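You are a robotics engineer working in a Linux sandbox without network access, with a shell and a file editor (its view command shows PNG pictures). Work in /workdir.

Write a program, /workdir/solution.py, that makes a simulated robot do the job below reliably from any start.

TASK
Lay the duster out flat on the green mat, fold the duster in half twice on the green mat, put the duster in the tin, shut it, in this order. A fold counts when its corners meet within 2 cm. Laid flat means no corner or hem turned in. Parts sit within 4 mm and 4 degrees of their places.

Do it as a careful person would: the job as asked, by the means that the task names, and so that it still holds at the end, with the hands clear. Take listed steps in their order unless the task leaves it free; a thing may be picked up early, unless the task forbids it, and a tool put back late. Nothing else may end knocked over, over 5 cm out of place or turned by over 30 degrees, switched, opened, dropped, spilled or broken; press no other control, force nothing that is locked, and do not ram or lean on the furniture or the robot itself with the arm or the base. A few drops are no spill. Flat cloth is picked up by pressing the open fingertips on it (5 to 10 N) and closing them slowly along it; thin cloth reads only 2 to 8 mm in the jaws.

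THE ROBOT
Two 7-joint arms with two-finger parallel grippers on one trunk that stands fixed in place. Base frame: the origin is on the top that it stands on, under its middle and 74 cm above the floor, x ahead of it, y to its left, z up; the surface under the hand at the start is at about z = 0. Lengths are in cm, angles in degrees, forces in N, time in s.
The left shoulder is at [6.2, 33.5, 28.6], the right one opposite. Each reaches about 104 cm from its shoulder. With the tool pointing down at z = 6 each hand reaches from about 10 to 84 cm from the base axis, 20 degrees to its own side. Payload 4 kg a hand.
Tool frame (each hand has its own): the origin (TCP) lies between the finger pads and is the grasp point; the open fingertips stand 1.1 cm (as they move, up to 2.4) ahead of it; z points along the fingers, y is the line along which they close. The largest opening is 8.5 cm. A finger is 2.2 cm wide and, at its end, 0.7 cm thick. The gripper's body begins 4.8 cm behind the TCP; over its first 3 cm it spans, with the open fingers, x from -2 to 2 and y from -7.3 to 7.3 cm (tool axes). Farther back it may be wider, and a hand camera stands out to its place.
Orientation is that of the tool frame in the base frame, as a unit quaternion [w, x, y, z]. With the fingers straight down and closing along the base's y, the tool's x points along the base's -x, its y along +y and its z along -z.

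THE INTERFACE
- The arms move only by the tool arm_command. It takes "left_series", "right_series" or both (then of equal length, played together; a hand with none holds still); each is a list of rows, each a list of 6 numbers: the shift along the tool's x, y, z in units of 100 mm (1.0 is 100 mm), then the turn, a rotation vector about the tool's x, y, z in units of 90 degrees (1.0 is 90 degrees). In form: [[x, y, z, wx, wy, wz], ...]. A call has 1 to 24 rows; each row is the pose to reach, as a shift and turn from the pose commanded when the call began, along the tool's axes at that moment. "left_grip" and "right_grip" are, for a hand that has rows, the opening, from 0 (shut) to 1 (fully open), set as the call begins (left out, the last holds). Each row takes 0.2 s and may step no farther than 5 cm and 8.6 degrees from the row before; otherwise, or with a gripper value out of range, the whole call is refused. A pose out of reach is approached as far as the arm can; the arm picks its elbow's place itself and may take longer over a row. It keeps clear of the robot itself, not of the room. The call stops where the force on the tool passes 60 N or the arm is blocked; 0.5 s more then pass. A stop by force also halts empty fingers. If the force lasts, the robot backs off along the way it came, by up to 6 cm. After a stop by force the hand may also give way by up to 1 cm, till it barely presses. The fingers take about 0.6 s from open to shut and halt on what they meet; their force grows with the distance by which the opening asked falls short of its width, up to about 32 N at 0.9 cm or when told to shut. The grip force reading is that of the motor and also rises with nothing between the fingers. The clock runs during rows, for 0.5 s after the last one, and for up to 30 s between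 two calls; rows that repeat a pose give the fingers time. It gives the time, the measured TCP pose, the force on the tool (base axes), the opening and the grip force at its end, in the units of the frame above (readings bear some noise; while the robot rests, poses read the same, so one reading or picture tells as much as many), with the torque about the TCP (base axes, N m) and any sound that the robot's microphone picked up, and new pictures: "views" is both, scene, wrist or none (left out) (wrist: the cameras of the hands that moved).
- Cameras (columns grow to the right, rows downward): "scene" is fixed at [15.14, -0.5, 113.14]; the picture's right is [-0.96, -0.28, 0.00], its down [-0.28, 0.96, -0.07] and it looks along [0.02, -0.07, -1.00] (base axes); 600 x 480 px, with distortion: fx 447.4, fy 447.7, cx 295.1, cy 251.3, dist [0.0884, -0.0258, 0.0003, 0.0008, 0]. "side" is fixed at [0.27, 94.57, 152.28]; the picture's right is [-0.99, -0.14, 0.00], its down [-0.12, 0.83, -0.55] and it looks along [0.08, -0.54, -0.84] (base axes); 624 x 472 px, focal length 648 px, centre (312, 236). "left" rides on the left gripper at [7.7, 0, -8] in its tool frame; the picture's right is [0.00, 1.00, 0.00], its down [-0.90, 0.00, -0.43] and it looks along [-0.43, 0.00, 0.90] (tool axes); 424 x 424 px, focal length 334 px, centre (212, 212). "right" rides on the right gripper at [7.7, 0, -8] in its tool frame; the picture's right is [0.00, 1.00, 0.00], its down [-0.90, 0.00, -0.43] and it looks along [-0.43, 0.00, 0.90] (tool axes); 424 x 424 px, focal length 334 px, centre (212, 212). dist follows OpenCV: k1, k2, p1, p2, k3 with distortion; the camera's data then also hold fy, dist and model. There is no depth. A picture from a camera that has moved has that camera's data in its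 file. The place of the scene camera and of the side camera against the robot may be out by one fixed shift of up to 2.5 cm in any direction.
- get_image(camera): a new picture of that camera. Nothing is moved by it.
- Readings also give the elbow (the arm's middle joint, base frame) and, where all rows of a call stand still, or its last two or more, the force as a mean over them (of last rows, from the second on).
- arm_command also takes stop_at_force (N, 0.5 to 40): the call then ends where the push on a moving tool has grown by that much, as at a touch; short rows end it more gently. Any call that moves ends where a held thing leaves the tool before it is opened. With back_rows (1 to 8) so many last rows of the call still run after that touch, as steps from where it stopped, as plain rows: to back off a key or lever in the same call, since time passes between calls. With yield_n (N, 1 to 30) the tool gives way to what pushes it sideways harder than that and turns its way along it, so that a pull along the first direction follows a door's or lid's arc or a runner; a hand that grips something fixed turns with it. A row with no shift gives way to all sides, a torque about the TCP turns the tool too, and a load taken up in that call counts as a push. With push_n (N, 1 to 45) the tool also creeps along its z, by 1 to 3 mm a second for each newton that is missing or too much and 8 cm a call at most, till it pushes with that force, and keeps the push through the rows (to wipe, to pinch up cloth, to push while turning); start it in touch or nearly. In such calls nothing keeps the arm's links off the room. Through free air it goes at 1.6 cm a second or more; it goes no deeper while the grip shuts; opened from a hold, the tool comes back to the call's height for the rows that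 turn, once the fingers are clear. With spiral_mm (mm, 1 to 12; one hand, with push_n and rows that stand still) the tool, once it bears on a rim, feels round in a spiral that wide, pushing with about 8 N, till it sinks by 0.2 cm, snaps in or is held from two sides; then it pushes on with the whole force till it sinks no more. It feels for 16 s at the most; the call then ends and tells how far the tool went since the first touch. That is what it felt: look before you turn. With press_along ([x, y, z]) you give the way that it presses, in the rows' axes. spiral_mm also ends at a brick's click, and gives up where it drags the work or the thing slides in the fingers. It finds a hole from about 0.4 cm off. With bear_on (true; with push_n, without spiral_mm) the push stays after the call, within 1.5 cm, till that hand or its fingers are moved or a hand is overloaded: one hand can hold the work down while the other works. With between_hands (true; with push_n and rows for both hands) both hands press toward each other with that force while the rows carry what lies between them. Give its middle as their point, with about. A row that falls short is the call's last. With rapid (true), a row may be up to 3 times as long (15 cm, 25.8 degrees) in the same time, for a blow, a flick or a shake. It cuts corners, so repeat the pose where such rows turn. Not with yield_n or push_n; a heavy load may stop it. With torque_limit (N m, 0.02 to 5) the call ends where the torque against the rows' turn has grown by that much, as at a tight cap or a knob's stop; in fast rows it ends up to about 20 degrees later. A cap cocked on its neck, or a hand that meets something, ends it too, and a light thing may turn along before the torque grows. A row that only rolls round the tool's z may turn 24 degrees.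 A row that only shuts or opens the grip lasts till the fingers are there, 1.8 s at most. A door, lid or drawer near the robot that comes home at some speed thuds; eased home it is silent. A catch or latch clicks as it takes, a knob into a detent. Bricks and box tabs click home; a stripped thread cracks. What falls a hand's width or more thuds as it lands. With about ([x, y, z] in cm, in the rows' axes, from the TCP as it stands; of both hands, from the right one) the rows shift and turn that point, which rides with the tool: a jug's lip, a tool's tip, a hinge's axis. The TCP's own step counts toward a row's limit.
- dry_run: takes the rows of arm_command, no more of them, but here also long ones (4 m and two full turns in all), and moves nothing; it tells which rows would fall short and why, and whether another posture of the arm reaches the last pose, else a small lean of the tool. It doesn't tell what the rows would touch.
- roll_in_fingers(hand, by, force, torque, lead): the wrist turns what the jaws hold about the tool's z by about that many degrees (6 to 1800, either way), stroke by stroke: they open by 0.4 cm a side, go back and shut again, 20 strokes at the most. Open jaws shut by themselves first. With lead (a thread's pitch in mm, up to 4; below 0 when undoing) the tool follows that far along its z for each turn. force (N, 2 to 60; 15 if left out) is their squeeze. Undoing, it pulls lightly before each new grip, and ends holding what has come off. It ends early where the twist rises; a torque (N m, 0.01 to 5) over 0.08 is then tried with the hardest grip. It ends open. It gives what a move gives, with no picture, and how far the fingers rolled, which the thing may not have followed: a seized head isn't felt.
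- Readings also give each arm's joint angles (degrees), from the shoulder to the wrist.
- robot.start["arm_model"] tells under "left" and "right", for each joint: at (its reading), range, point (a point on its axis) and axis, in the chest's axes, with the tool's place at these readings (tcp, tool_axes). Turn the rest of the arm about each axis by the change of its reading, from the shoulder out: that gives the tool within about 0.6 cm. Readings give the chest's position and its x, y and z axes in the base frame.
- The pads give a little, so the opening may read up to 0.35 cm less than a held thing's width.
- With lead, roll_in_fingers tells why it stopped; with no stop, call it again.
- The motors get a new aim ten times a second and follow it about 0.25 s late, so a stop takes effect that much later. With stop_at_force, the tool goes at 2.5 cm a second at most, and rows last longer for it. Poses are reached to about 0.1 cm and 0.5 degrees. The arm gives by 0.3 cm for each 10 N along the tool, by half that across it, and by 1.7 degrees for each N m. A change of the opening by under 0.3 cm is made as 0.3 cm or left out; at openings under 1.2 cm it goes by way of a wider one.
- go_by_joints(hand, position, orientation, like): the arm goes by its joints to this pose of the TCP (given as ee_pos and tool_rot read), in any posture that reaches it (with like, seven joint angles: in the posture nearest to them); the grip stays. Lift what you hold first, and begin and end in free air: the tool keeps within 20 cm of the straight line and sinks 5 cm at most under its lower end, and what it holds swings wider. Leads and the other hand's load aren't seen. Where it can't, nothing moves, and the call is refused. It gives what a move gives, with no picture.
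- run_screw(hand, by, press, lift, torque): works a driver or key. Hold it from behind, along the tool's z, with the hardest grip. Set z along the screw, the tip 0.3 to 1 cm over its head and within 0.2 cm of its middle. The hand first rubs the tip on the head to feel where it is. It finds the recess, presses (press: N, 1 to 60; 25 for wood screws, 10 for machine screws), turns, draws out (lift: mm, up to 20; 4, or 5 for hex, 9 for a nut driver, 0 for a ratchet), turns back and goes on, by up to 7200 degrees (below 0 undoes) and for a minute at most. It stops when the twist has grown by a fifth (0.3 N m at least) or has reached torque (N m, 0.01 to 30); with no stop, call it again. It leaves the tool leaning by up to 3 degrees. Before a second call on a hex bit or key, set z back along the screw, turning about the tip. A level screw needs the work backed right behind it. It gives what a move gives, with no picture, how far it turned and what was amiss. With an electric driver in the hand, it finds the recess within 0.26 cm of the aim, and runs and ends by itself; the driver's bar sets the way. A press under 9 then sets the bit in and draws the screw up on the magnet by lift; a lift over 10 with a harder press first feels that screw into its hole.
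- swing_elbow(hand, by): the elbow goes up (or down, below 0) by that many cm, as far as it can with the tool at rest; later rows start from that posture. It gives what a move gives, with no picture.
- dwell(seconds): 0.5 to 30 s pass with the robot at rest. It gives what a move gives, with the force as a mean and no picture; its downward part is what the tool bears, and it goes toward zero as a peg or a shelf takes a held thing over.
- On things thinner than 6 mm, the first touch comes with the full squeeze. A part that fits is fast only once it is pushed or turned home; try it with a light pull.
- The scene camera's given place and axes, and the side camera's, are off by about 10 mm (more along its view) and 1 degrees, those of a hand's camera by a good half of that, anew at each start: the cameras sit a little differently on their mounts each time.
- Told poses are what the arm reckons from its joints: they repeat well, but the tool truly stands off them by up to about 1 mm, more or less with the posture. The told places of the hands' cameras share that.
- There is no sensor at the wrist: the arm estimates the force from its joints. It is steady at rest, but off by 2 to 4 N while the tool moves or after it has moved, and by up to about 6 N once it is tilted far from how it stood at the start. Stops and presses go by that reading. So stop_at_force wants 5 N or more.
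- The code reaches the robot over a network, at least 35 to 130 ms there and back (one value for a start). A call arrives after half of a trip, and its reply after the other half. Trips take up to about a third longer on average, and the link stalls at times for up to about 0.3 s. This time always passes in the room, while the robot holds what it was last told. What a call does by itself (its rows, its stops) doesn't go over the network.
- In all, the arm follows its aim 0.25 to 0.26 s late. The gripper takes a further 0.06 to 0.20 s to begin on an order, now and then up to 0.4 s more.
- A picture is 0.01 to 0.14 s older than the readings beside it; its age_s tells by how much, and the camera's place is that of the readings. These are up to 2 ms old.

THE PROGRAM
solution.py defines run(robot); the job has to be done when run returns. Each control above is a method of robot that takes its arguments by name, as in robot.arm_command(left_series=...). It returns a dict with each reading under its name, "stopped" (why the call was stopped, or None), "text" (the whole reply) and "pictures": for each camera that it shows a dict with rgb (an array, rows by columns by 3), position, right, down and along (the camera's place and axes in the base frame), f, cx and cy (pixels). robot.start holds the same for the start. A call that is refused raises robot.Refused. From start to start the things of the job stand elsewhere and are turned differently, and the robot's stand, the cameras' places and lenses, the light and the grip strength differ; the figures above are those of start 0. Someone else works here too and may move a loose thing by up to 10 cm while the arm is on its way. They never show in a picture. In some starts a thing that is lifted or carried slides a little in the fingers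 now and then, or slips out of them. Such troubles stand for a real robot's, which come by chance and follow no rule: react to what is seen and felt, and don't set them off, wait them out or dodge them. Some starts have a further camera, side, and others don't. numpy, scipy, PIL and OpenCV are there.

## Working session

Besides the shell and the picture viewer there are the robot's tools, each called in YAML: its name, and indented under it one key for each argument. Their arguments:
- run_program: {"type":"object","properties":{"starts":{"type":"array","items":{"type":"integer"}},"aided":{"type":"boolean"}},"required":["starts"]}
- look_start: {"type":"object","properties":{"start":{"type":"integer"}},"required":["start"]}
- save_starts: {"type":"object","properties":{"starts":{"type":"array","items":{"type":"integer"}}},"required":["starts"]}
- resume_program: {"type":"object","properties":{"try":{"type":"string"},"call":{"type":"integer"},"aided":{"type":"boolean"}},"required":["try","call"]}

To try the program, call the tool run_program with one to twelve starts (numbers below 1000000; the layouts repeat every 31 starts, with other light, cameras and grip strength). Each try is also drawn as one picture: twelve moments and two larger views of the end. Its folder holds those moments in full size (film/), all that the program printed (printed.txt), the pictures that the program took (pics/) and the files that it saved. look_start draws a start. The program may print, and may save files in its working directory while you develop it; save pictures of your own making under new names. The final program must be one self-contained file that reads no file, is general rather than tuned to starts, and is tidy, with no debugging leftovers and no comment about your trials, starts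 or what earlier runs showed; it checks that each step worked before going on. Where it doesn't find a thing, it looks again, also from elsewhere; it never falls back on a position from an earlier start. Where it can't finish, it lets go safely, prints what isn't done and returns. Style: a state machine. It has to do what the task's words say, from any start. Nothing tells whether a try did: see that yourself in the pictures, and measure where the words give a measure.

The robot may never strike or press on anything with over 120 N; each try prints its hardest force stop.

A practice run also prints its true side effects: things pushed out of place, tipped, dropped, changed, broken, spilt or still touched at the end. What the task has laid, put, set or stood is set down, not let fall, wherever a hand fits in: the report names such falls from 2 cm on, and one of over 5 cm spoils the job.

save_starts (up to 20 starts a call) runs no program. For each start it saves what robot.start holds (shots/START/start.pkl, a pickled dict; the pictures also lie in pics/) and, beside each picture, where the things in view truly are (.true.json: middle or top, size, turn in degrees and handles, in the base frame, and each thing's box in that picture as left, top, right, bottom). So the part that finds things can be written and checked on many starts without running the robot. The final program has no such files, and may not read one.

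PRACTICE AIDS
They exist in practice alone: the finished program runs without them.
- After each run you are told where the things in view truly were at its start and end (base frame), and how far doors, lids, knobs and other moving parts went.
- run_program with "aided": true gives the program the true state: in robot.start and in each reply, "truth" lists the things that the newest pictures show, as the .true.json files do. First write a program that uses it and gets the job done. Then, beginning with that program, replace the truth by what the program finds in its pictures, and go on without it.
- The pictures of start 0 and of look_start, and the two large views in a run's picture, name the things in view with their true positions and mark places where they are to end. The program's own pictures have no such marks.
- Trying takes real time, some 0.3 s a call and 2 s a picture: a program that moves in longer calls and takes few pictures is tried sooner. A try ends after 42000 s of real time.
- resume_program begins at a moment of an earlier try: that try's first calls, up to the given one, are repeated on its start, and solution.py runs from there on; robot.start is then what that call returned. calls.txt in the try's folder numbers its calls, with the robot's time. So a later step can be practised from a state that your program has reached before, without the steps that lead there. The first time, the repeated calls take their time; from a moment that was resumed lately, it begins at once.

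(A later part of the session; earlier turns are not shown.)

```bash
cd /workdir; cat dev/arms.py dev/eyes.py
```

```text
# ---------------------------------------------------------------- arms

MIRROR = {"left": np.ones(7), "right": np.array([-1, 1, -1, 1, -1, 1, -1])}
SWING_HEIGHT = 16.0


class Trouble(Exception):
    """A step did not go as planned."""


class Arms:
    """Moves both hands through poses given in the base frame."""

    def __init__(self, robot):
        self.robot, self.reading = robot, robot.start
        self.boxes = []

    def tcp(self, hand):
        w, x, y, z = self.reading[hand + "_tool_rot"]
        return np.array(self.reading[hand + "_ee_pos"], float), Rot.from_quat([x, y, z, w]).as_matrix()

    def width(self, hand):
        return self.reading[hand + "_grip_width"]

    def force(self, hand):
        return np.array(self.reading[hand + "_wrist_force"], float)

    def where(self, hand):
        """The hand's pose, with its yaw counted the way the last joint has turned."""
        place, rot = self.tcp(hand)
        p = pose(place + TCP_TO_TIP * rot[:, 2], place[2] + TCP_TO_TIP * rot[2, 2], 0,
                 np.degrees(np.arccos(np.clip(-rot[2, 2], -1, 1))), heading(-rot[:, 2]))
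        p[3] = heading((lean_matrix(p[None])[0].T @ rot)[:, 0])
        q = posture(hand, p)[0][0]
        turned = self.reading[hand + "_joint angles"][6] * MIRROR[hand][6]
        p[3] += 360 * np.round((q[6] - turned) / 360)
        return p

    def balls(self, hand):
        return arm_balls(hand, self.where(hand), self.reading[hand + "_elbow"])

    def trace(self, routes, step=3.5, turn=7.5):
        """Evenly spaced poses from where the hands are through their waypoints."""
        ways = {h: [self.where(h)] + list(np.atleast_2d(r)) for h, r in routes.items()}
        legs = max(map(len, ways.values()))
        ways = np.array([w + w[-1:] * (legs - len(w)) for w in ways.values()])
        rows = []
        for a, b in zip(ways.swapaxes(0, 1)[:-1], ways.swapaxes(0, 1)[1:]):
            spin = np.linalg.norm((b - a)[:, 3:], axis=1).max()
            shift = np.linalg.norm((b - a)[:, :3], axis=1).max() + TCP_TO_TIP * np.radians(spin) / 2
            n = int(np.ceil(max(shift / step, spin / turn, 1)))
            rows += [a + (b - a) * k / n for k in range(1, n + 1)]
        return dict(zip(routes, np.array(rows).swapaxes(0, 1)))

    def series(self, hand, poses):
        place, rot = self.tcp(hand)
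        places, rots = frames(poses)
        turns = Rot.from_matrix(rot.T @ rots).as_rotvec(degrees=True)
        return np.c_[(places - place) @ rot / 10, turns / 90].tolist()

    def play(self, rows, grip=None, views="none", **options):
        """Runs rows of poses, in as many calls as they need; False if a call was stopped."""
        count = len(next(iter(rows.values())))
        for part in np.array_split(np.arange(count), -(-count // 24)):
            call = {h + "_series": self.series(h, r[part]) for h, r in rows.items()}
            call.update({h + "_grip": opening / FULL_OPENING for h, opening in (grip or {}).items()})
            self.reading = self.robot.arm_command(views=views if part[-1] == count - 1 else "none", **call, **options)
            if self.reading["stopped"] or "out of reach" in self.reading["text"]:
                return False
        return True

    def move(self, routes, step=3.5, turn=7.5, **options):
        return self.play(self.trace(routes, step, turn), **options)

    def hold(self, hands, rows, **options):
        return self.play({h: np.tile(self.where(h), (rows, 1)) for h in hands}, **options)

    def margin(self, rows):
        """Smallest gap (cm) along rows of poses; near joint limits count as small gaps."""
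        balls = {h: arm_balls(h, rows[h]) if h in rows else self.balls(h) for h in HANDS}
        gaps = [ball_gap(balls["left"], balls["right"])]
        for hand, poses in rows.items():
            gaps += [clearance(hand, poses, self.boxes), 1 + joint_margin(hand, poses) / 3]
        return np.min(gaps, axis=0)

    def steer(self, routes, fixed_end=True, step=2.5):
        """Poses along the routes, with the hands leaned and turned where they lack room."""
        plain = {h: np.vstack([self.where(h), r]) for h, r in self.trace(routes, step, 7.5).items()}
        rows = dict(plain)
        for mind_other in (False, True):
            for hand in rows:
                other = arm_balls(OTHER[hand], rows[OTHER[hand]]) if OTHER[hand] in rows else self.balls(OTHER[hand])
                if OTHER[hand] in rows and not mind_other:
                    other = None
                if room_for(hand, rows[hand], self.boxes, other)[2:].min(initial=np.inf) < SAFE_GAP - 0.7:
                    rows[hand] = swerve(hand, plain[hand], self.boxes, other, fixed_end)
        return {h: r[1:] for h, r in rows.items()}

    def set_posture(self, hand, p):
        """Takes the arm to pose p with its elbow straight up."""
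        place, rot = frames(p)
        angles = posture(hand, p)[0][0] * MIRROR[hand]
        x, y, z, w = Rot.from_matrix(rot[0]).as_quat()
        self.reading = self.robot.go_by_joints(hand=hand, position=place[0].tolist(),
                                               orientation=[float(w), float(x), float(y), float(z)],
                                               like=angles.tolist())

    def touch(self, targets):
        """Lowers the hands, one after the other, till they meet what lies under them."""
        for hand, p in targets.items():
            self.move({hand: p - UP * 0.6}, step=0.5, stop_at_force=5)

    def press(self, hand, push, rows, **options):
        down = -self.tcp(hand)[1][2]
        self.hold([hand], rows, push_n=float(np.clip(push, 2, 14)), press_along=down.tolist(), **options)

    def pinch(self, hand, p, opening=3.6, push=7.5, views="none"):
        """Presses the open fingertips on cloth at pose p and closes them along it."""
        self.move({hand: p + UP * 1.0}, step=2.0, grip={hand: opening}, views=views)
        push += np.clip(self.force(hand)[2], -1, 4)
        self.touch({hand: p})
        self.press(hand, push, 3)
        self.press(hand, push, 6, grip={hand: 0}, views=views)
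        return self.width(hand) > 0.1

    def glide(self, routes, fixed_end=True, step=3.5, **options):
        """Moves along routes with the hands leaned as they need; a way without room is refused."""
        rows = self.trace(self.steer(routes, fixed_end, step), 4.4, 7.9)
        if self.margin(rows)[2:].min(initial=np.inf) < -1.0:
            raise Trouble("there is no room for the arms")
        return self.play(rows, **options)

    def drifted(self, hand):
        """Whether the upper arm has rolled so far that the shoulder may run into its limits."""
        lift, roll = self.reading[hand + "_joint angles"][1:3]
        return abs(roll) > np.clip(25 + 1.5 * lift, 25, 70)

    def swing(self, hand, goal, **options):
        """Takes an empty hand to a pose by the arm's joints, which sets the elbow straight again."""
        start = self.where(hand)
        if start[2] < SWING_HEIGHT - 1:
            self.glide({hand: start + UP * (SWING_HEIGHT - start[2])}, fixed_end=False)
        try:
            self.set_posture(hand, goal + UP * max(SWING_HEIGHT - goal[2], 0))
        except self.robot.Refused:
            return False
        return self.glide({hand: goal}, **options)

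    def way(self, hand, goal, height=11.0):
        """Rows from a hand to a pose, over what stands on the table and round the robot."""
        start = self.where(hand)
        near = dist(start[:2], goal[:2]) < 7
        rise, drop = (p + UP * max(0 if near else height - p[2], 0) for p in (start, goal))
        middle, best = (rise + drop) / 2, None
        for x, y, z in ((0, 0, 0), (10, 0, 6), (20, 0, 8), (10, -12, 6), (10, 12, 6), (0, 0, 16)):
            route = [rise, middle + [x, y, z, 0, 0, 0], drop, goal]
            route = [b for a, b in zip([start] + route, route) if dist(a, b) > 0.01] or [goal]
            rows = self.trace(self.steer({hand: route}, step=4.0), 4.4, 7.9)
            gaps = self.margin(rows)
            merit = gaps[1:].min(initial=SAFE_GAP) - min(gaps[0], gaps[-1], SAFE_GAP)
            if best is None or merit > best[0]:
                best = merit, rows if gaps[1:].min(initial=SAFE_GAP) > -1.0 else None
            if merit > -1.2:
                break
        return best[1]

    def travel(self, hand, goal, **options):
        """Takes an empty hand to a pose."""
        if self.drifted(hand) and self.swing(hand, goal, **options):
            return
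        rows = self.way(hand, goal)
        arrived = rows is not None and self.play(rows, **options)
        if not arrived or (goal[2] < SWING_HEIGHT and self.drifted(hand)):
            arrived = self.swing(hand, goal, **options) or arrived
        if not arrived:
            raise Trouble(f"the {hand} hand does not get through")


# ---------------------------------------------------------------- looking

class Eyes:
    """Takes pictures, from wherever a thing can be seen best."""

    def __init__(self, robot, arms):
        self.robot, self.arms = robot, arms
        self.gains = {name: white_gains(p["rgb"]) for name, p in robot.start["pictures"].items()}
        self.fixes = {name: np.zeros(6) for name in self.gains}

    def hiding(self, but=None):
        """Balls round the robot's parts, except for one hand."""
        parts = [FIXED_BALLS]
        for hand in HANDS:
            centres, radii = self.arms.balls(hand)
            first = len(HAND_BALLS) if hand == but else 0
            parts.append((centres[0, first:], radii[first:]))
        return np.vstack([c for c, _ in parts]), np.hstack([r for _, r in parts])

    def snap(self, camera, close=False):
        if camera in HANDS:
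            self.arms.hold([camera], 1, views="wrist")
            picture, opening = self.arms.reading["pictures"][camera], self.arms.width(camera)
        else:
            picture, opening = self.robot.get_image(camera=camera)["pictures"][camera], None
        return Sight(picture, self.gains[camera], self.fixes[camera], ((), ()) if close else self.hiding(camera), opening)

    def viewpoint(self, hand, xy, height, reach, yaw=None):
        """The pose from which a hand's camera best sees a round place on the table."""
        poses = np.array([pose((0, 0), 0, y, lean, y) for y in range(0, 360, 15) for lean in (-32, -20, -8, 4, 16)])
        tcp, rot = frames(poses)
        eye, aim = tcp + rot @ CAMERA_PLACE, rot @ CAMERA_AIM
        wanted = np.r_[xy[:2], 0] + aim * height / aim[:, 2:]
        poses[:, :3] = wanted - eye
        poses = unwound(hand, poses)
        ring = np.array([np.r_[xy[:2] + reach * unit(a), 0] for a in range(0, 360, 30)])
        other = self.arms.balls(OTHER[hand])
        centres, radii = np.vstack([FIXED_BALLS[0], other[0][0]]), np.r_[FIXED_BALLS[1], other[1]]
        hidden = [np.mean([(rod_distance(centres, e, p) < radii).any() for p in ring]) for e in wanted]
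        here = self.arms.where(hand)
        turn = abs(poses[:, 3] - here[3]) / 150 if yaw is None else abs(nearest(poses[:, 3], yaw) - yaw) / 30
        cost = (2 * np.maximum(SAFE_GAP + 1 - room_for(hand, poses, self.arms.boxes, other), 0) + turn
                + 3 * np.array(hidden) + np.degrees(np.arccos(-aim[:, 2])) / 20
                + np.maximum(abs(posture(hand, poses)[0][:, 6]) - 130, 0) / 10)
        return poses[cost.argmin()]

    def look(self, hand, xy, height, reach=10.0, yaw=None):
        self.arms.travel(hand, self.viewpoint(hand, xy, height, reach, yaw), grip={hand: FULL_OPENING})
        return self.snap(hand)
```

```bash
cd /workdir; cat dev/work.py dev/spy.py dev/x1.py dev/x2.py dev/e8.py
```

```text
# ---------------------------------------------------------------- handling

PARK = {"left": pose((46, 27), 24, 0), "right": pose((46, -36), 24, 0)}
ROOM = [Rect((115, 0), 0, (100, 400), 200), Rect((0, -111), 0, (400, 100), 200), Rect((50, 92), 0, (28, 100), 32)]
TIN_SIDE, TIN_HEIGHT, TIN_WALL = 18.6, 5.0, 0.5
LID_HEIGHT = 1.5
PINCH_DEPTH = 3.0
SPAN = 21.5
LAY_PATH = ((-36, 30), (-31, 24), (-22, 21), (-13, 14), (-4, 6), (0, 1.5))


class Scene:
    """Finds the things and keeps where they were last seen."""

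    def __init__(self, arms, eyes):
        self.arms, self.eyes = arms, eyes
        self.mat = self.tin = self.lid = self.duster = None
        arms.boxes = list(ROOM)

    def park(self, *hands):
        for hand in hands:
            if dist(self.arms.where(hand)[:3], PARK[hand][:3]) > 2:
                self.arms.travel(hand, unwound(hand, PARK[hand]))

    def note_boxes(self):
        self.arms.boxes = ROOM + [box for box in (self.tin, self.lid) if box]

    def survey(self):
        """Finds the mat, and by it how the hand cameras sit on their mounts."""
        overview = self.eyes.snap("scene")
        chart = Chart([overview], "green", (25, 0), 55, 0.5).keep_largest(2.0)
        if chart.area < 600:
            raise Trouble("the mat is not in sight")
        rough = bounding(chart.rim, 0.2)
        corner = max(rough.corners(), key=lambda c: c[0] - c[1])
        near = corner + (rough.centre - corner) * 0.35
        views = {"right": ((rough.centre, 56, 18, 70), (near, 26, 8, -30), (near, 32, 8, 170)),
                 "left": ((near, 32, 8, -140), (near, 26, 8, 50), (rough.centre, 56, 18, -40))}
        sights = []
        for hand, places in views.items():
            self.park(OTHER[hand])
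            sights += [(hand, self.eyes.look(hand, *place)) for place in places]
        wide = Chart([sights[0][1], sights[-1][1]], "green", rough.centre, 35, 0.4).keep_largest(1.5)
        self.mat, fixes = calibrate(sights, bounding(wide.rim, 0.2))
        self.eyes.fixes.update(fixes)
        self.duster = Chart([overview], "yellow", (25, -10), 45, 0.5).keep_largest(1.0).rim.mean(0)

    def find_boxes(self):
        """Finds the tin and its lid."""
        sights = [self.eyes.look("right", np.array([36, -22]), 62, 20)]
        for square, knob in find_squares(sights, TIN_SIDE):
            box, _ = fit_box(sights, square, LID_HEIGHT if knob else TIN_HEIGHT)
            setattr(self, "lid" if knob else "tin", box)
        self.note_boxes()

    def find_duster(self, hand="left"):
        """The duster's whole outline."""
        sights = [self.eyes.look(hand, self.duster, 48, 16)]
        outline = Outline(sights, self.duster, 27)
        self.duster = outline.centre
        return outline


def pinch_options(spot, yaw):
    """Poses for a pinch with the camera's side toward or away from yaw, and how far each is from the ideal."""
    ways = np.array(list(product((0, 180), (0, -12, 12, -24, 24), (0, -6, 6, -12, 12, -18, 18))))
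    poses = np.array([pose(spot, 0.3, yaw + side + twist, lean, yaw + side + twist) for side, twist, lean in ways])
    return poses, (ways[:, 1] / 24)**2 + (ways[:, 2] / 12)**2


class Hands:
    """The ways in which the hands take and move things."""

    def __init__(self, arms, eyes, scene):
        self.arms, self.eyes, self.scene = arms, eyes, scene

    def choose(self, hand, poses, cost, later=(), beside=True):
        """The cheapest of poses that has room and lets the hand turn on to later (place, turn) pairs."""
        poses = unwound(hand, poses)
        other = self.arms.balls(OTHER[hand]) if beside else None
        room = np.minimum(room_for(hand, poses, self.arms.boxes, other),
                          room_for(hand, poses + 9 * UP, self.arms.boxes, other) + 1)
        rolls = [posture(hand, np.array([pose(xy, 10, yaw + turn) for yaw in poses[:, 3]]))[0][:, 6] for xy, turn in later]
        cost = cost + 2 * np.maximum(2 - room, 0)**2 + sum(np.maximum(abs(q) - 145, 0)**2 / 100 for q in rolls)
        return poses[cost.argmin()], cost.min()

    def tip_pose(self, hand, tip, later=(), beside=True):
        spot = tip.place + PINCH_DEPTH * unit(tip.inward)
        return self.choose(hand, *pinch_options(spot, tip.inward), later, beside)

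    def hover(self, hand, p, opening):
        """Takes the hand over pose p, with its camera nearly above the fingertips' place, and looks."""
        over = np.array([p + np.r_[-back * unit(p[3]), 11, 0, 0, 0] for back in (5, 2.5, 0)])
        room = room_for(hand, over, self.arms.boxes, self.arms.balls(OTHER[hand]))
        self.arms.travel(hand, over[np.minimum(room, 1.5).argmax()], grip={hand: opening})
        return self.eyes.snap(hand, close=True)

    def take_tip(self, hand, tip, later=()):
        """Pinches the duster at a tip; gives the hand's yaw against the tip's inward direction."""
        for _ in range(3):
            p, _ = self.tip_pose(hand, tip, later)
            close = Outline([self.hover(hand, p, 3.6)], tip.place, 9)
            again = min(close.tips, key=lambda t: dist(t.place, tip.place), default=None)
            if again is None or dist(again.place, tip.place) > 3:
                raise Trouble("the duster's corner is not where it was")
            twist = nearest(again.inward - tip.inward, 0)
            p[:2], p[3] = again.place + PINCH_DEPTH * unit(again.inward), p[3] + np.clip(twist, -10, 10)
            tip = again
            self.arms.move({hand: p + 4 * UP})
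            if self.arms.pinch(hand, p):
                return p[3] - tip.inward
            self.arms.move({hand: p + 6 * UP}, grip={hand: 3.6})
        raise Trouble("the duster's corner does not come into the fingers")

    def carry(self, routes, **options):
        """Moves hands that hold the duster, and makes sure that they still do."""
        arrived = self.arms.glide(routes, fixed_end=False, step=2.5, **options)
        if min(self.arms.width(hand) for hand in routes) < 0.1:
            raise Trouble("the duster slipped out of the fingers")
        if not arrived:
            raise Trouble("the hands were stopped on their way")

    def let_go(self, *hands):
        """Sets held cloth down, spreads it with the opening fingers and lifts the hands."""
        for hand in hands:
            p, push = self.arms.where(hand), 4 + np.clip(self.arms.force(hand)[2], -1, 4)
            self.arms.touch({hand: p - UP * (p[2] - 0.2)})
            self.arms.press(hand, push, 5, grip={hand: 4.0})
        self.arms.glide({hand: self.arms.where(hand) + 10 * UP for hand in hands}, fixed_end=False)

    def move_tin(self, goal):
        """Takes the tin by a wall and sets it down at goal."""
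        hand, tin = "right", self.scene.tin
        turn = goal.yaw - tin.yaw
        self.arms.boxes = list(ROOM)
        out = tin.yaw + np.repeat([0, 90, 180, 270], 2)
        reach = (TIN_SIDE - TIN_WALL) / 2
        poses = unwound(hand, [pose(tin.centre + reach * unit(a), 2.2, a + s) for a, s in zip(out, [90, -90] * 4)])
        ends = np.array([pose(goal.centre + reach * unit(a + turn), 2.2, p[3] + turn) for a, p in zip(out, poses)])
        room = np.minimum(room_for(hand, poses, ROOM), room_for(hand, ends, ROOM))
        best = (np.minimum(room, 5) - abs(poses[:, 3] - self.arms.where(hand)[3]) / 200).argmax()
        p, end = poses[best], ends[best]
        self.arms.travel(hand, p + 7 * UP, grip={hand: 3.6})
        self.arms.move({hand: p}, step=1.0, stop_at_force=8)
        self.arms.hold([hand], 4, grip={hand: 0})
        self.arms.move({hand: [p + 1.5 * UP, end + 1.5 * UP]}, step=1.5, turn=5, views="wrist")
        self.arms.move({hand: end - 0.3 * UP}, step=0.5, stop_at_force=6)
        self.arms.hold([hand], 3, grip={hand: 3.0})
        self.arms.move({hand: end + 9 * UP})
        self.scene.tin = goal
        self.scene.note_boxes()


class Pair:
    """Both hands at the ends of a hem; order names them from the hem's right to its left."""

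    def __init__(self, hands, order, offsets):
        self.hands, self.arms, self.order = hands, hands.arms, order
        here = [self.arms.where(hand) for hand in order]
        self.middle = (here[0][:2] + here[1][:2]) / 2
        self.facing = heading(here[1][:2] - here[0][:2]) - 90
        self.offsets = offsets

    def turned_to(self, facing):
        self.facing = nearest(self.facing, facing)
        for hand, side in zip(self.order, (-1, 1)):
            plain = self.facing + 180 + 45 * side
            self.offsets[hand] = nearest(plain + self.offsets[hand], self.arms.where(hand)[3]) - plain

    def go(self, stops, **options):
        """Moves through stops of (middle, height, facing, span)."""
        self.hands.carry({hand: [pose(middle + side * span / 2 * unit(facing + 90), z,
                                      facing + 180 + 45 * side + self.offsets[hand])
                                 for middle, z, facing, span in stops]
                          for hand, side in zip(self.order, (-1, 1))}, **options)


import pickle as _pk, time as _tm
class Spy:
    def __init__(s,r):
        s._r=r; s.start=r.start; s.Refused=r.Refused; s.n=0; s.t0=_tm.time(); s.f=open('log.txt','w'); s.truth={}; s._keep(r.start)
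    def note(s,*a): print(*a,file=s.f,flush=True)
    def _keep(s,r):
        for t in r.get('truth',[]) or []: s.truth[t['name']]=t
        if r.get('pictures'):
            d=dict(r); d['pictures']={c:dict(p,rgb=cv2.imencode('.png',p['rgb'])[1]) for c,p in r['pictures'].items()}
            _pk.dump(d,open(f'r{s.n:03d}.pkl','wb'))
            for t in r.get('truth',[]) or []:
                if t['name']=='duster': s.note('    T',t['own_corners'],'top',t['top_z'],'open',t['lies_open'],{k:v for k,v in t.items() if k not in('name','own_corners','top_z','lies_open','corners','box','centre')} or '')
    def __getattr__(s,name):
        def f(**k):
            s.n+=1
            try: r=getattr(s._r,name)(**k)
            except s.Refused as e: s.note(s.n,name,'REFUSED',e); raise
            o={a:b for a,b in k.items() if not a.endswith('series') and a not in('press_along','orientation','like') and b!='none'}
            s.note(s.n,name[:4],f"t={r.get('time')} real={_tm.time()-s.t0:.0f}",o,(r.get('stopped') or '')[:110], r['text'][:300] if name=='dry_run' else [l for l in r['text'].split('\n') if 'reach' in l] or '')
            for h in HANDS:
                if (h+'_series' in k or k.get('hand')==h) and h+'_ee_pos' in r:
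                    s.note('   ',h[0],r[h+'_ee_pos'],'F',r[h+'_wrist_force'],'w',r[h+'_grip_width'],r[h+'_finger_force'],'q',[round(x) for x in r[h+'_joint angles']],'e',[round(x) for x in r[h+'_elbow']])
            s._keep(r)
            return r
        return f

import os
def startno(): return int(os.getcwd().split('start')[-1])
def corners(robot): return np.array(robot.truth['duster']['own_corners'])
_play=Arms.play
def play(self,rows,*a,**k):
    m=self.margin(rows)
    if len(m)>6 or m.min()<1: self.robot.note('  margin',m.min().round(1),'at',m.argmin(),'of',len(m),{h:np.round(r[-1]).tolist() for h,r in rows.items()})
    if m.min()<1 and os.environ.get('V'):
        for i in range(len(m)):
            if m[i]<1: print(self.robot.n+1,i,m[i].round(1),[(h[0],rows[h][i].round().astype(int).tolist(),float(clearance(h,rows[h][i],self.boxes).round(1)[0]),int(joint_margin(h,rows[h][i])[0])) for h in rows])
    return _play(self,rows,*a,**k)
Arms.play=play
def parking(sc,keep):
    keep=keep+[sc.lid]+ROOM[:2]
    best=None
    for x in np.arange(-6,26,1.0):
        for y in np.arange(-26,8,1.0):
            for t in np.r_[0,nearest(-sc.tin.yaw,0,90)]:
                r=Rect(sc.tin.centre+[x,y],sc.tin.yaw+t,TIN_SIDE,TIN_HEIGHT); c=r.corners(); e=np.vstack([c,(c+np.roll(c,1,0))/2])
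                cost=np.hypot(x,y)+abs(t)/10
                if best is None or cost<best[0]:
                    cost+=20*sum(max(0,1-min(k.outside(e).min(),r.outside(k.corners()).min()))*(1 if i<len(keep)-3 else 10) for i,k in enumerate(keep))
                    if best is None or cost<best[0]: best=cost,r
    return best
def whole(robot,sc,hand):
    sc.park(OTHER[hand]); sc.duster=np.array(robot.truth['duster']['centre'][:2]); o=sc.find_duster(hand); return o,corners(robot)[:,:2]
def near_tip(robot,o,c):
    t=min(o.tips,key=lambda t:dist(t.place,c)); robot.note('tip',c,t.place.round(1),round(t.quality,2),round(t.inward)); return t
def setup(robot):
    robot=Spy(robot); a=Arms(robot); e=Eyes(robot,a); sc=Scene(a,e); H=Hands(a,e,sc)
    f=f'/workdir/cal{startno()}.pkl'
    if robot.start['time']>1:
        e.gains,e.fixes,m,t,l=_pk.load(open(f,'rb')); sc.mat,sc.tin,sc.lid=[Rect(**x) for x in (m,t,l)]; sc.note_boxes()
    return robot,a,e,sc,H
def prelude(robot,a,e,sc,H):
    a.set_posture('right',PARK['right'])
    sc.survey(); o=sc.find_duster(); sc.park('left'); sc.find_boxes()
    cost,goal=parking(sc,[Rect((22,10),0,(42,56)),Rect((31,19),0,(62,42))]); robot.note('tin',sc.tin.centre,sc.tin.yaw,'->',goal.centre,goal.yaw)
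    if cost>0: H.move_tin(goal)
    sc.park('right')
    _pk.dump((e.gains,e.fixes,*[vars(x) for x in (sc.mat,sc.tin,sc.lid)]),open('cal.pkl','wb'))
    return o
def route(start,inward,k,pts,z):
    out=[];p=start
    for q in pts:
        inward=nearest(heading(np.subtract(q,p))+180,inward); out.append(pose(q,z,inward+k)); p=q
    return out
def drag(H,hand,t,pts):
    a=H.arms; turn=nearest(heading(np.subtract(pts[-1],([t.place]+pts)[-2]))+180-t.inward,0)
    k=H.take_tip(hand,t,[(pts[-1],turn)]); w=a.where(hand)
    H.carry({hand:[w+0.9*UP]+route(w[:2],w[3]-k,k,pts,1.2)},views='wrist'); H.let_go(hand)
def wipe(H,hand,t,pts):
    a=H.arms; turn=nearest(heading(np.subtract(pts[-1],([t.place]+pts)[-2]))+180-t.inward,0)
    p,_=H.choose(hand,*pinch_options(t.place+3.2*unit(t.inward),t.inward),[(pts[-1],turn)]); k=p[3]-t.inward
    H.hover(hand,p,2.0); a.move({hand:[p+4*UP,p+UP]},step=2.5); push=5+np.clip(a.force(hand)[2],-1,4); a.touch({hand:p}); a.press(hand,push,2); w=a.where(hand)
    rows=a.trace(a.steer({hand:route(w[:2],w[3]-k,k,pts,w[2])},False),1.8,6)
    a.play(rows,push_n=float(push),press_along=(-a.tcp(hand)[1][2]).tolist(),views='wrist')
    a.glide({hand:a.where(hand)+10*UP},fixed_end=False)
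def run(robot):
    robot,a,e,sc,H=setup(robot); var=startno()//31
    try:
        o=prelude(robot,a,e,sc,H); c=corners(robot)[:,:2]; f=wipe if var%2 else drag
        robot.note('MARK first')
        ts=[t for t in o.tips if dist(t.place,c[3])<5]; t=max(ts,key=lambda t:t.place[0])
        drag(H,'left',t,[np.array(p) for p in ((24,7),(30,18),(31.5,30))])
        o,c=whole(robot,sc,'left'); robot.note('MARK second')
        t=near_tip(robot,o,c[2]); d=unit(np.clip(heading(t.place-o.centre),-15,15)); sc.park('left') if t.place[1]>10 else 0
        f(H,'right',t,[t.place+d*(57-t.place[0])/d[0]])
        o,c=whole(robot,sc,'right'); robot.note('MARK third')
        t=near_tip(robot,o,c[0])
        f(H,'right',t,[np.array([3.0,21])])
        o,c=whole(robot,sc,'right'); robot.note('MARK done')
    except Trouble as t:
        robot.note('TROUBLE',t); print(t); robot.get_image(camera='scene')
```

```bash
cd /workdir; cat dev/sight.py dev/cloth.py
```

```text
# ---------------------------------------------------------------- pictures

CAMERA_PLACE = np.array([7.7, 0, -8.0])
CAMERA_AIM = np.array([-0.33, 0, 0.944])
TINT_LEVEL = {"yellow": 0.33, "green": 0.22, "blue": 0.25}
FIXED_BALLS = (np.vstack([np.linspace(a, b, 2 + int(dist(a, b) / 2)) for a, b, _ in FIXED_RODS]),
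               np.hstack([np.full(2 + int(dist(a, b) / 2), r) for a, b, r in FIXED_RODS]))


def white_gains(rgb):
    """Channel gains that make the greyish parts of a picture grey."""
    pixels = rgb.reshape(-1, 3).astype(float)
    top, low = pixels.max(1), pixels.min(1)
    greys = pixels[(top - low < 0.25 * top) & (top > 40) & (top < 245)]
    if len(greys) < 1000:
        return np.ones(3)
    return 1 / np.median(greys / greys.mean(1, keepdims=True), axis=0)


class Sight:
    """One picture: its camera, how yellow, green and blue it is, and where the robot hides the room."""

    def __init__(self, picture, gains, fix, balls, opening=None):
        self.told_place = np.array(picture["position"], float)
        self.told_axes = np.array([picture["right"], picture["down"], picture["along"]], float).T
        self.focal = np.array([picture["f"], picture.get("fy", picture["f"])], float)
        self.middle = np.array([picture["cx"], picture["cy"]], float)
        self.lens = picture.get("dist", (0,) * 5)
        self.correct(fix)
        r, g, b = cv2.GaussianBlur((picture["rgb"] * gains).astype(np.float32), (0, 0), 0.7).transpose(2, 0, 1)
        top = np.max([r, g, b], axis=0) + 10
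        self.tint = {"yellow": np.minimum(r - b, 1.3 * (g - b)) / top, "green": np.minimum(g - r, 2 * (g - b)) / top,
                     "blue": np.minimum(b - r, 1.6 * (b - g)) / top}
        self.clear = np.pad(np.ones(np.array(r.shape) - 6, np.uint8), 3)
        for centre, radius in zip(*balls):
            depth = (centre - self.place) @ self.axes[:, 2]
            if depth > max(radius, 0.5 * dist(centre, self.place)):
                size = radius * self.focal[0] * dist(centre, self.place) / depth**2
                cv2.circle(self.clear, self.pixels(centre).round().astype(int).tolist(), int(size), 0, -1)
        if opening is not None:
            rows, columns = np.indices(r.shape) - self.middle[::-1, None, None]
            self.clear[(rows > 25 + 3 * opening) & (abs(columns) > 13 * opening - 18) | (rows > 180)] = 0

    def correct(self, fix):
        """Shifts (cm) and turns (degrees) the camera in its own axes."""
        self.place = self.told_place + self.told_axes @ fix[:3]
        self.axes = self.told_axes @ Rot.from_rotvec(fix[3:], degrees=True).as_matrix()

    def pixels(self, points):
        p = (points - self.place) @ self.axes
        x, y = np.clip(np.moveaxis(p[..., :2] / np.maximum(p[..., 2:], 1e-3), -1, 0), -1.5, 1.5)
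        k1, k2, p1, p2, k3 = self.lens
        r = np.minimum(x * x + y * y, 1.2)
        gain = 1 + k1 * r + k2 * r**2 + k3 * r**3
        bent = [x * gain + 2 * p1 * x * y + p2 * (r + 2 * x * x), y * gain + p1 * (r + 2 * y * y) + 2 * p2 * x * y]
        return np.stack(bent, -1) * self.focal + self.middle

    def ground(self, pixels, z):
        """Where the rays of a hand camera's pixels meet the level z."""
        rays = np.c_[(pixels - self.middle) / self.focal, np.ones(len(pixels))] @ self.axes.T
        return self.place[:2] + rays[:, :2] * ((z - self.place[2]) / np.minimum(rays[:, 2:], -1e-3))

    def sample(self, points, colour):
        """Whether each point of a grid has the colour, and whether it can be seen."""
        at = self.pixels(points).astype(np.float32)
        clear = self.clear.copy()
        if colour == "yellow":
            clear[cv2.dilate(np.uint8(self.tint["blue"] > TINT_LEVEL["blue"]), None, iterations=2) > 0] = 0
        return (cv2.remap(self.tint[colour], at, None, cv2.INTER_LINEAR) > TINT_LEVEL[colour],
                cv2.remap(clear, at, None, cv2.INTER_NEAREST) > 0)

    def outline(self, colour):
        """Pixels on the outer edges of a colour's large patches, where nothing lies over them."""
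        fine = np.uint8(cv2.resize(self.tint[colour], None, fx=3, fy=3) > TINT_LEVEL[colour])
        fine = cv2.morphologyEx(fine, cv2.MORPH_CLOSE, cv2.getStructuringElement(cv2.MORPH_ELLIPSE, (25, 25)))
        patches = cv2.findContours(fine, cv2.RETR_EXTERNAL, cv2.CHAIN_APPROX_NONE)[0]
        points = np.vstack([np.zeros((0, 2))] + [p[::8, 0] for p in patches if len(p) > 300]) / 3 - 1 / 3
        plain = self.clear.copy()
        for other in {"yellow", "blue"} - {colour}:
            plain[self.tint[other] > TINT_LEVEL[other]] = 0
        columns, rows = points.round().astype(int).T
        return points[cv2.erode(plain, None, iterations=4)[rows, columns] > 0]


class Chart:
    """A view of one colour from straight above, merged from sights."""

    def __init__(self, sights, colour, centre, reach, cell, z=0.3):
        self.cell, self.origin = cell, np.asarray(centre[:2], float) - reach
        steps = np.arange(0, 2 * reach, cell)
        self.xy = np.stack(np.meshgrid(steps, steps), -1) + self.origin
        points = np.dstack([self.xy, np.full(self.xy.shape[:2], z)])
        coloured, visible = np.array([s.sample(points, colour) for s in sights]).swapaxes(0, 1)
        self.seen = visible.any(0)
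        self.seen[[0, -1]] = self.seen[:, [0, -1]] = False
        self.mask = self.seen & (coloured | ~visible).all(0)

    def places(self, cells):
        return self.origin + np.asarray(cells) * self.cell

    def read(self, grid, xy):
        cells = np.clip(np.round((np.asarray(xy) - self.origin) / self.cell).astype(int), 0, len(grid) - 1)
        return grid[cells[..., 1], cells[..., 0]]

    def disc(self, radius):
        n = int(round(radius / self.cell))
        return np.uint8(np.hypot(*np.mgrid[-n:n + 1, -n:n + 1]) <= n + 0.3)

    def keep_largest(self, gap):
        """Drops all but the largest patch, with its narrow gaps and its holes filled."""
        closed = cv2.morphologyEx(np.uint8(self.mask), cv2.MORPH_CLOSE, self.disc(gap))
        patches = cv2.findContours(closed, cv2.RETR_EXTERNAL, cv2.CHAIN_APPROX_NONE)[0]
        self.rim, filled = np.zeros((0, 2)), np.zeros_like(closed)
        if patches:
            rim = max(patches, key=cv2.contourArea)
            self.rim = self.places(rim[:, 0])
            cv2.drawContours(filled, [rim], 0, 1, -1)
        self.mask = filled > 0
        self.area = self.mask.sum() * self.cell**2
        return self

    def open_rim(self, clear_by=0.6):
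        """The outline of the largest patch, where nothing hides what lies beside it."""
        return self.rim[self.read(cv2.erode(np.uint8(self.seen | self.mask), self.disc(clear_by)), self.rim) > 0]


def bounding(points, top=0.0):
    centre, size, yaw = cv2.minAreaRect(np.float32(points))
    return Rect(centre, yaw, size, top)


def calibrate(sights, mat):
    """The mat, and each hand camera's small offset on its mount, from the mat's edges in several sights."""
    edges = [(hand, s, s.outline("green")) for hand, s in sights]
    edges = [(hand, s, e[abs(mat.outside(s.ground(e, mat.top))) < 2.5]) for hand, s, e in edges]

    def unpack(v):
        return Rect(v[:2], v[2], v[3:5], mat.top), {"left": v[5:11], "right": v[11:]}

    def misfit(v):
        rect, fixes = unpack(v)
        parts = [v[5:] / 12]
        for hand, s, e in edges:
            s.correct(fixes[hand])
            parts.append(rect.outside(s.ground(e, rect.top)) / 3)
        return np.hstack(parts)

    v = np.r_[mat.centre, mat.yaw, mat.size, np.zeros(12)]
    for scale in (0.2, 0.03):
        v = least_squares(misfit, v, loss="cauchy", f_scale=scale, max_nfev=40).x
    return unpack(v)


def find_squares(sights, side):
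    """Blue squares on the table, best first, each with whether it has a knob in its middle."""
    chart = Chart(sights, "blue", (28, -12), 50, 0.5, z=2.0)
    votes = np.where(chart.seen, np.where(chart.mask, 1.0, -1.0), 0).astype(np.float32)
    offsets = np.stack(np.meshgrid(*[np.arange(-32, 33) * chart.cell] * 2), -1)
    yaws, scores = np.arange(0, 90, 6), []
    for yaw in yaws:
        outside = Rect((0, 0), yaw, side).outside(offsets)
        kernel = (outside < 0) - 0.5 * ((outside > 1) & (outside < 3.5))
        scores.append(cv2.filter2D(votes, -1, kernel / (outside < 0).sum(), borderType=cv2.BORDER_CONSTANT))
    scores, found = np.array(scores), []
    while len(found) < 2 and scores.max() > 0.75:
        k, row, column = np.unravel_index(scores.argmax(), scores.shape)
        square = Rect(chart.xy[row, column], yaws[k], side)
        scores[:, square.outside(chart.xy) < 0.35 * side] = 0
        middle = np.linalg.norm(chart.xy - square.centre, axis=-1) < 4
        found.append((square, (middle & chart.seen & ~chart.mask).sum() * chart.cell**2 > 2))
    return found


def fit_box(sights, guess, top):
    """Fits the outline of a blue box to the sights; gives it with the share of its outline that fits."""
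    levels = np.linspace(0, top, 5)
    rays = np.hstack([[s.ground(e, z) for z in levels] for s in sights for e in [s.outline("blue")]])
    rays = rays[:, abs(guess.outside(rays).min(0)) < 2.5]
    if rays.shape[1] < 30:
        return guess, 0.0

    def misfit(v):
        return np.r_[Rect(v[:2], v[2], v[3]).outside(rays).min(0), v[3] - guess.size[0]]

    v = np.r_[guess.centre, guess.yaw, guess.size[0]]
    for scale in (0.6, 0.08):
        v = least_squares(misfit, v, loss="cauchy", f_scale=scale, max_nfev=40).x
    box = Rect(v[:2], v[2], v[3], top)
    fitting = rays[-1, abs(misfit(v)[:-1]) < 0.2] - box.centre
    return box, len(np.unique(np.degrees(np.arctan2(fitting[:, 1], fitting[:, 0])) // 15)) / 24


# ---------------------------------------------------------------- the duster's outline

SIDE = 28.0
RIM_STEP = 0.1


class Tip:
    """A point of the outline that juts out; quality tells how much it looks like a plain corner."""

    def __init__(self, place, inward, quality, index=0):
        self.place, self.inward, self.quality, self.index = place, inward, quality, index


class Hem:
    """A stretch of the outline from the tip on its right to that on its left, as seen from inside."""

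    def __init__(self, right, left, quality):
        self.tips, self.quality = (right, left), quality
        self.facing = heading(left.place - right.place) - 90


def line_through(points):
    """Middle of points and their direction, from the first to the last."""
    middle = points.mean(0)
    along = np.linalg.svd(points - middle, full_matrices=False)[2][0]
    return middle, along * np.sign(along @ (points[-1] - points[0]))


def cross(a, b):
    return a[..., 0] * b[..., 1] - a[..., 1] * b[..., 0]


class Outline(Chart):
    """The duster as seen from above: its rim, anticlockwise in even steps, and its tips."""

    def __init__(self, sights, centre, reach, z=0.3):
        super().__init__(sights, "yellow", centre, reach, RIM_STEP, z)
        self.keep_largest(RIM_STEP)
        self.tips, self.open = [], np.zeros(len(self.rim), bool)
        if self.area > 4:
            rim = gaussian_filter1d(self.rim[::-1], 1.5, axis=0, mode="wrap")
            walked = np.r_[0, np.linalg.norm(np.diff(rim, axis=0), axis=1).cumsum()]
            self.rim = np.c_[tuple(np.interp(np.arange(0, walked[-1], RIM_STEP), walked, c) for c in rim.T)]
            self.open = self.read(cv2.erode(np.uint8(self.seen | self.mask), self.disc(0.4)), self.rim) > 0
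            self.centre = self.xy[self.mask].mean(0)
            self.find_tips()

    def stretch(self, first, last):
        return np.arange(first, last) % len(self.rim)

    def find_tips(self):
        before, after = self.rim - np.roll(self.rim, 12, 0), np.roll(self.rim, -12, 0) - self.rim
        turn = np.degrees(np.arctan2(cross(before, after), (before * after).sum(1)))
        for i in np.flatnonzero((turn > 32) & (turn == maximum_filter1d(turn, 25, mode="wrap"))):
            if not self.open[self.stretch(i - 20, i + 20)].all():
                continue
            (a, to_tip), (b, away) = (line_through(self.rim[self.stretch(i + k, i + k + 17)]) for k in (-21, 5))
            angle = 180 - np.degrees(np.arctan2(cross(to_tip, away), to_tip @ away))
            apex = a + to_tip * cross(b - a, away) / max(cross(to_tip, away), 0.2)
            blunt = np.linalg.norm(self.rim[self.stretch(i - 5, i + 6)] - apex, axis=1).min()
            quality = np.exp(-((angle - 88) / 26)**2 - (max(blunt - 0.2, 0) / 0.3)**2)
            self.tips.append(Tip(apex if blunt < 0.4 else self.rim[i], heading(away - to_tip), quality, i))

    def hems(self):
        """Pairs of tips that may be the two ends of one hem, the likeliest first."""
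        found = []
        for right, left in permutations(self.tips, 2):
            arc = self.rim[self.stretch(right.index, left.index + len(self.rim) * (left.index < right.index))]
            chord = dist(right.place, left.place)
            if chord < 12 or chord > SIDE + 2:
                continue
            bends = np.diff(cv2.approxPolyDP(np.float32(arc), 0.4, False)[:, 0], axis=0)
            length = np.linalg.norm(bends, axis=1).sum()
            wiggle = abs(np.diff(np.unwrap(np.arctan2(bends[:, 1], bends[:, 0])))).sum()
            passed = sum(t.quality for t in self.tips if 0 < (t.index - right.index) % len(self.rim) < len(arc))
            likely = np.exp(-((length - SIDE + 1) / 5.5)**2 - wiggle / 5 - passed)
            found.append(Hem(right, left, likely * (0.2 + right.quality) * (0.2 + left.quality) / 1.44))
        return sorted(found, key=lambda hem: -hem.quality)
```

```bash
cd /workdir; cat w.py v.py lg.py; ls runs | tail -30; ls shots/0 shots/0/pics; cat shots/0/pics/*scene.true.json | head -150
```

```text
# w.py SIZE cx,cy,reach runs...: calibrated top-down pictures of all high wrist looks after 'MARK first'
from off import *
import pickle,os
size=int(sys.argv[1]); cx,cy,reach=map(float,sys.argv[2].split(',')); rows=[]
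for run in sys.argv[3:]:
    only=None
    if ':' in run: run,only=run.split(':'); only=[int(v) for v in only.split(',')]
    f=f'runs/{run}/cal.pkl'
    if os.path.exists(f): os.system(f'cp {f} cal{run.split("start")[1]}.pkl')
    g,fx,*_=pickle.load(open(f'cal{run.split("start")[1]}.pkl','rb'))
    S,T=replay(run,fx,only); ims=[]
    for (n,c),s in S.items():
        if only or (c in HANDS and s.place[2]>38 and (n>24 or ld(run,0)['time']>1)):
            d=s.truth.get('duster'); cen=d['centre'][:2] if cx==0 else (cx,cy)
            o=Outline([s],cen,reach); o.hems=lambda:[]
            ims.append(draw(s,o,d and np.array(d['own_corners']),f"{run[:3]}.{run[9:]} {n}{c[0]} {d and d['lies_open']} a{o.area/784:.2f} @{np.round(cen).astype(int)}",size))
    rows.append(ims)
cols=int(os.environ.get('C',max(map(len,rows)))); ims=[]
for r in rows: ims+=r+[np.zeros((size,size,3),np.uint8)]*(0 if 'C' in os.environ else cols-len(r))
show(ims,cols)
# v.py cols H run:n:cam ...   (cam: l r s d)
import sys;from ld import *
cols,H=int(sys.argv[1]),int(sys.argv[2]);ims=[];C=dict(l='left',r='right',s='scene',d='side')
run=None
for a in sys.argv[3:]:
    if '_' in a: run=a;continue
    n=int(a.rstrip('lrsd'))
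    for c in a.lstrip('0123456789'):
        im=ld(run,n)['pictures'][C[c]]['rgb'][:,:,::-1]
        im=cv2.resize(im,(int(im.shape[1]*H/im.shape[0]),H),interpolation=cv2.INTER_AREA if H<im.shape[0] else cv2.INTER_CUBIC)
        cv2.putText(im,f'{run[:3]}.{run[9:]} {n}{c}',(3,14),0,.5,(0,0,255),1);ims.append(im)
rows=[np.hstack(ims[i:i+cols]) for i in range(0,len(ims),cols)]
W=max(r.shape[1] for r in rows)
cv2.imwrite('/workdir/m.png',np.vstack([np.pad(r,((0,0),(0,W-r.shape[1]),(0,0))) for r in rows]))
# compact log: lg.py run from to
import sys,re
L=open(f'/workdir/runs/{sys.argv[1]}/log.txt').read().split('\n');a,b=int(sys.argv[2]),int(sys.argv[3]);n=0;out=''
for l in L:
    m=re.match(r'(\d+) \w+ t=(\S+) real=\d+ (\{.*?\})(.*)',l)
    if m:
        n=int(m[1])
        if a<=n<=b:
            o=re.sub(r"'views': '\w+',? ?|'position.*\]|[{}']",'',m[3]);o=re.sub(r'(\.\d\d)\d+',r'\1',o)
            out+=f"\n{n} t{m[2]} {o} "+('STOP' if 'stopped in' in m[4] and 'force on the tool ch' in m[4] else m[4].strip()[:150])
    elif a<=n<=b:
        if re.match(r'    [lr] ',l): out+=' |'+re.sub(r',| q .*','',l.strip()) if len(sys.argv)<5 else ' |'+l.strip().replace(',','')
        elif l.startswith('  margin'): out+=' M'+l.split()[1]
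        elif l.startswith('    T'): out+='\n   '+l.strip().replace(',','')
        else: out+=' # '+l
print(out)
008_start34
008_start65
008_start96
009_start3
009_start34
010_start34
011_start34
012_start34
013_start34
014_start0
014_start1
014_start2
014_start27
014_start4
014_start8
015_start1
015_start31
015_start35
015_start66
015_start8
015_start94
016_start1
016_start31
016_start35
016_start4
016_start58
016_start8
fake_start3
fake_start35
fake_start8
shots/0:
pics
start.pkl

shots/0/pics:
000_left.json
000_left.png
000_left.true.json
000_right.json
000_right.png
000_right.true.json
000_scene.json
000_scene.png
000_scene.true.json
000_side.json
000_side.png
000_side.true.json
{"time_s": 0.0, "things": [{"name": "duster", "centre": [10.2, -13.2, 2.0], "corners": [[19.0, -15.4, 0.4], [11.3, -1.5, 0.4], [2.8, -16.3, 0.1], [14.7, -23.5, 0.1]], "top_z": 5.4, "own_corners": [[6.0, -10.5, 0.1], [10.5, -23.5, 0.1], [14.7, -23.5, 0.1], [12.4, -1.9, 0.3]], "lies_open": 0.33, "box": [297, 201, 362, 287]}, {"name": "green mat", "top": [15.0, 17.0, 0.2], "size": [37.6, 36.6], "yaw": -90.0}, {"name": "tin", "top": [44.9, -7.2, 0.4], "size": [17.6, 17.6], "yaw": 54.0}, {"name": "tin", "centre": [44.9, -7.2, 2.5], "size": [18.6, 18.6, 5.0], "yaw": 54.0, "tilt": 0, "foot_top_z": [0.0, 5.0], "box": [134, 170, 231, 275]}, {"name": "tin lid", "centre": [33.5, -42.2, 1.8], "size": [18.8, 18.8, 3.5], "yaw": 7.0, "tilt": 0, "foot_top_z": [0.0, 3.5], "box": [233, 66, 319, 150]}]}
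```

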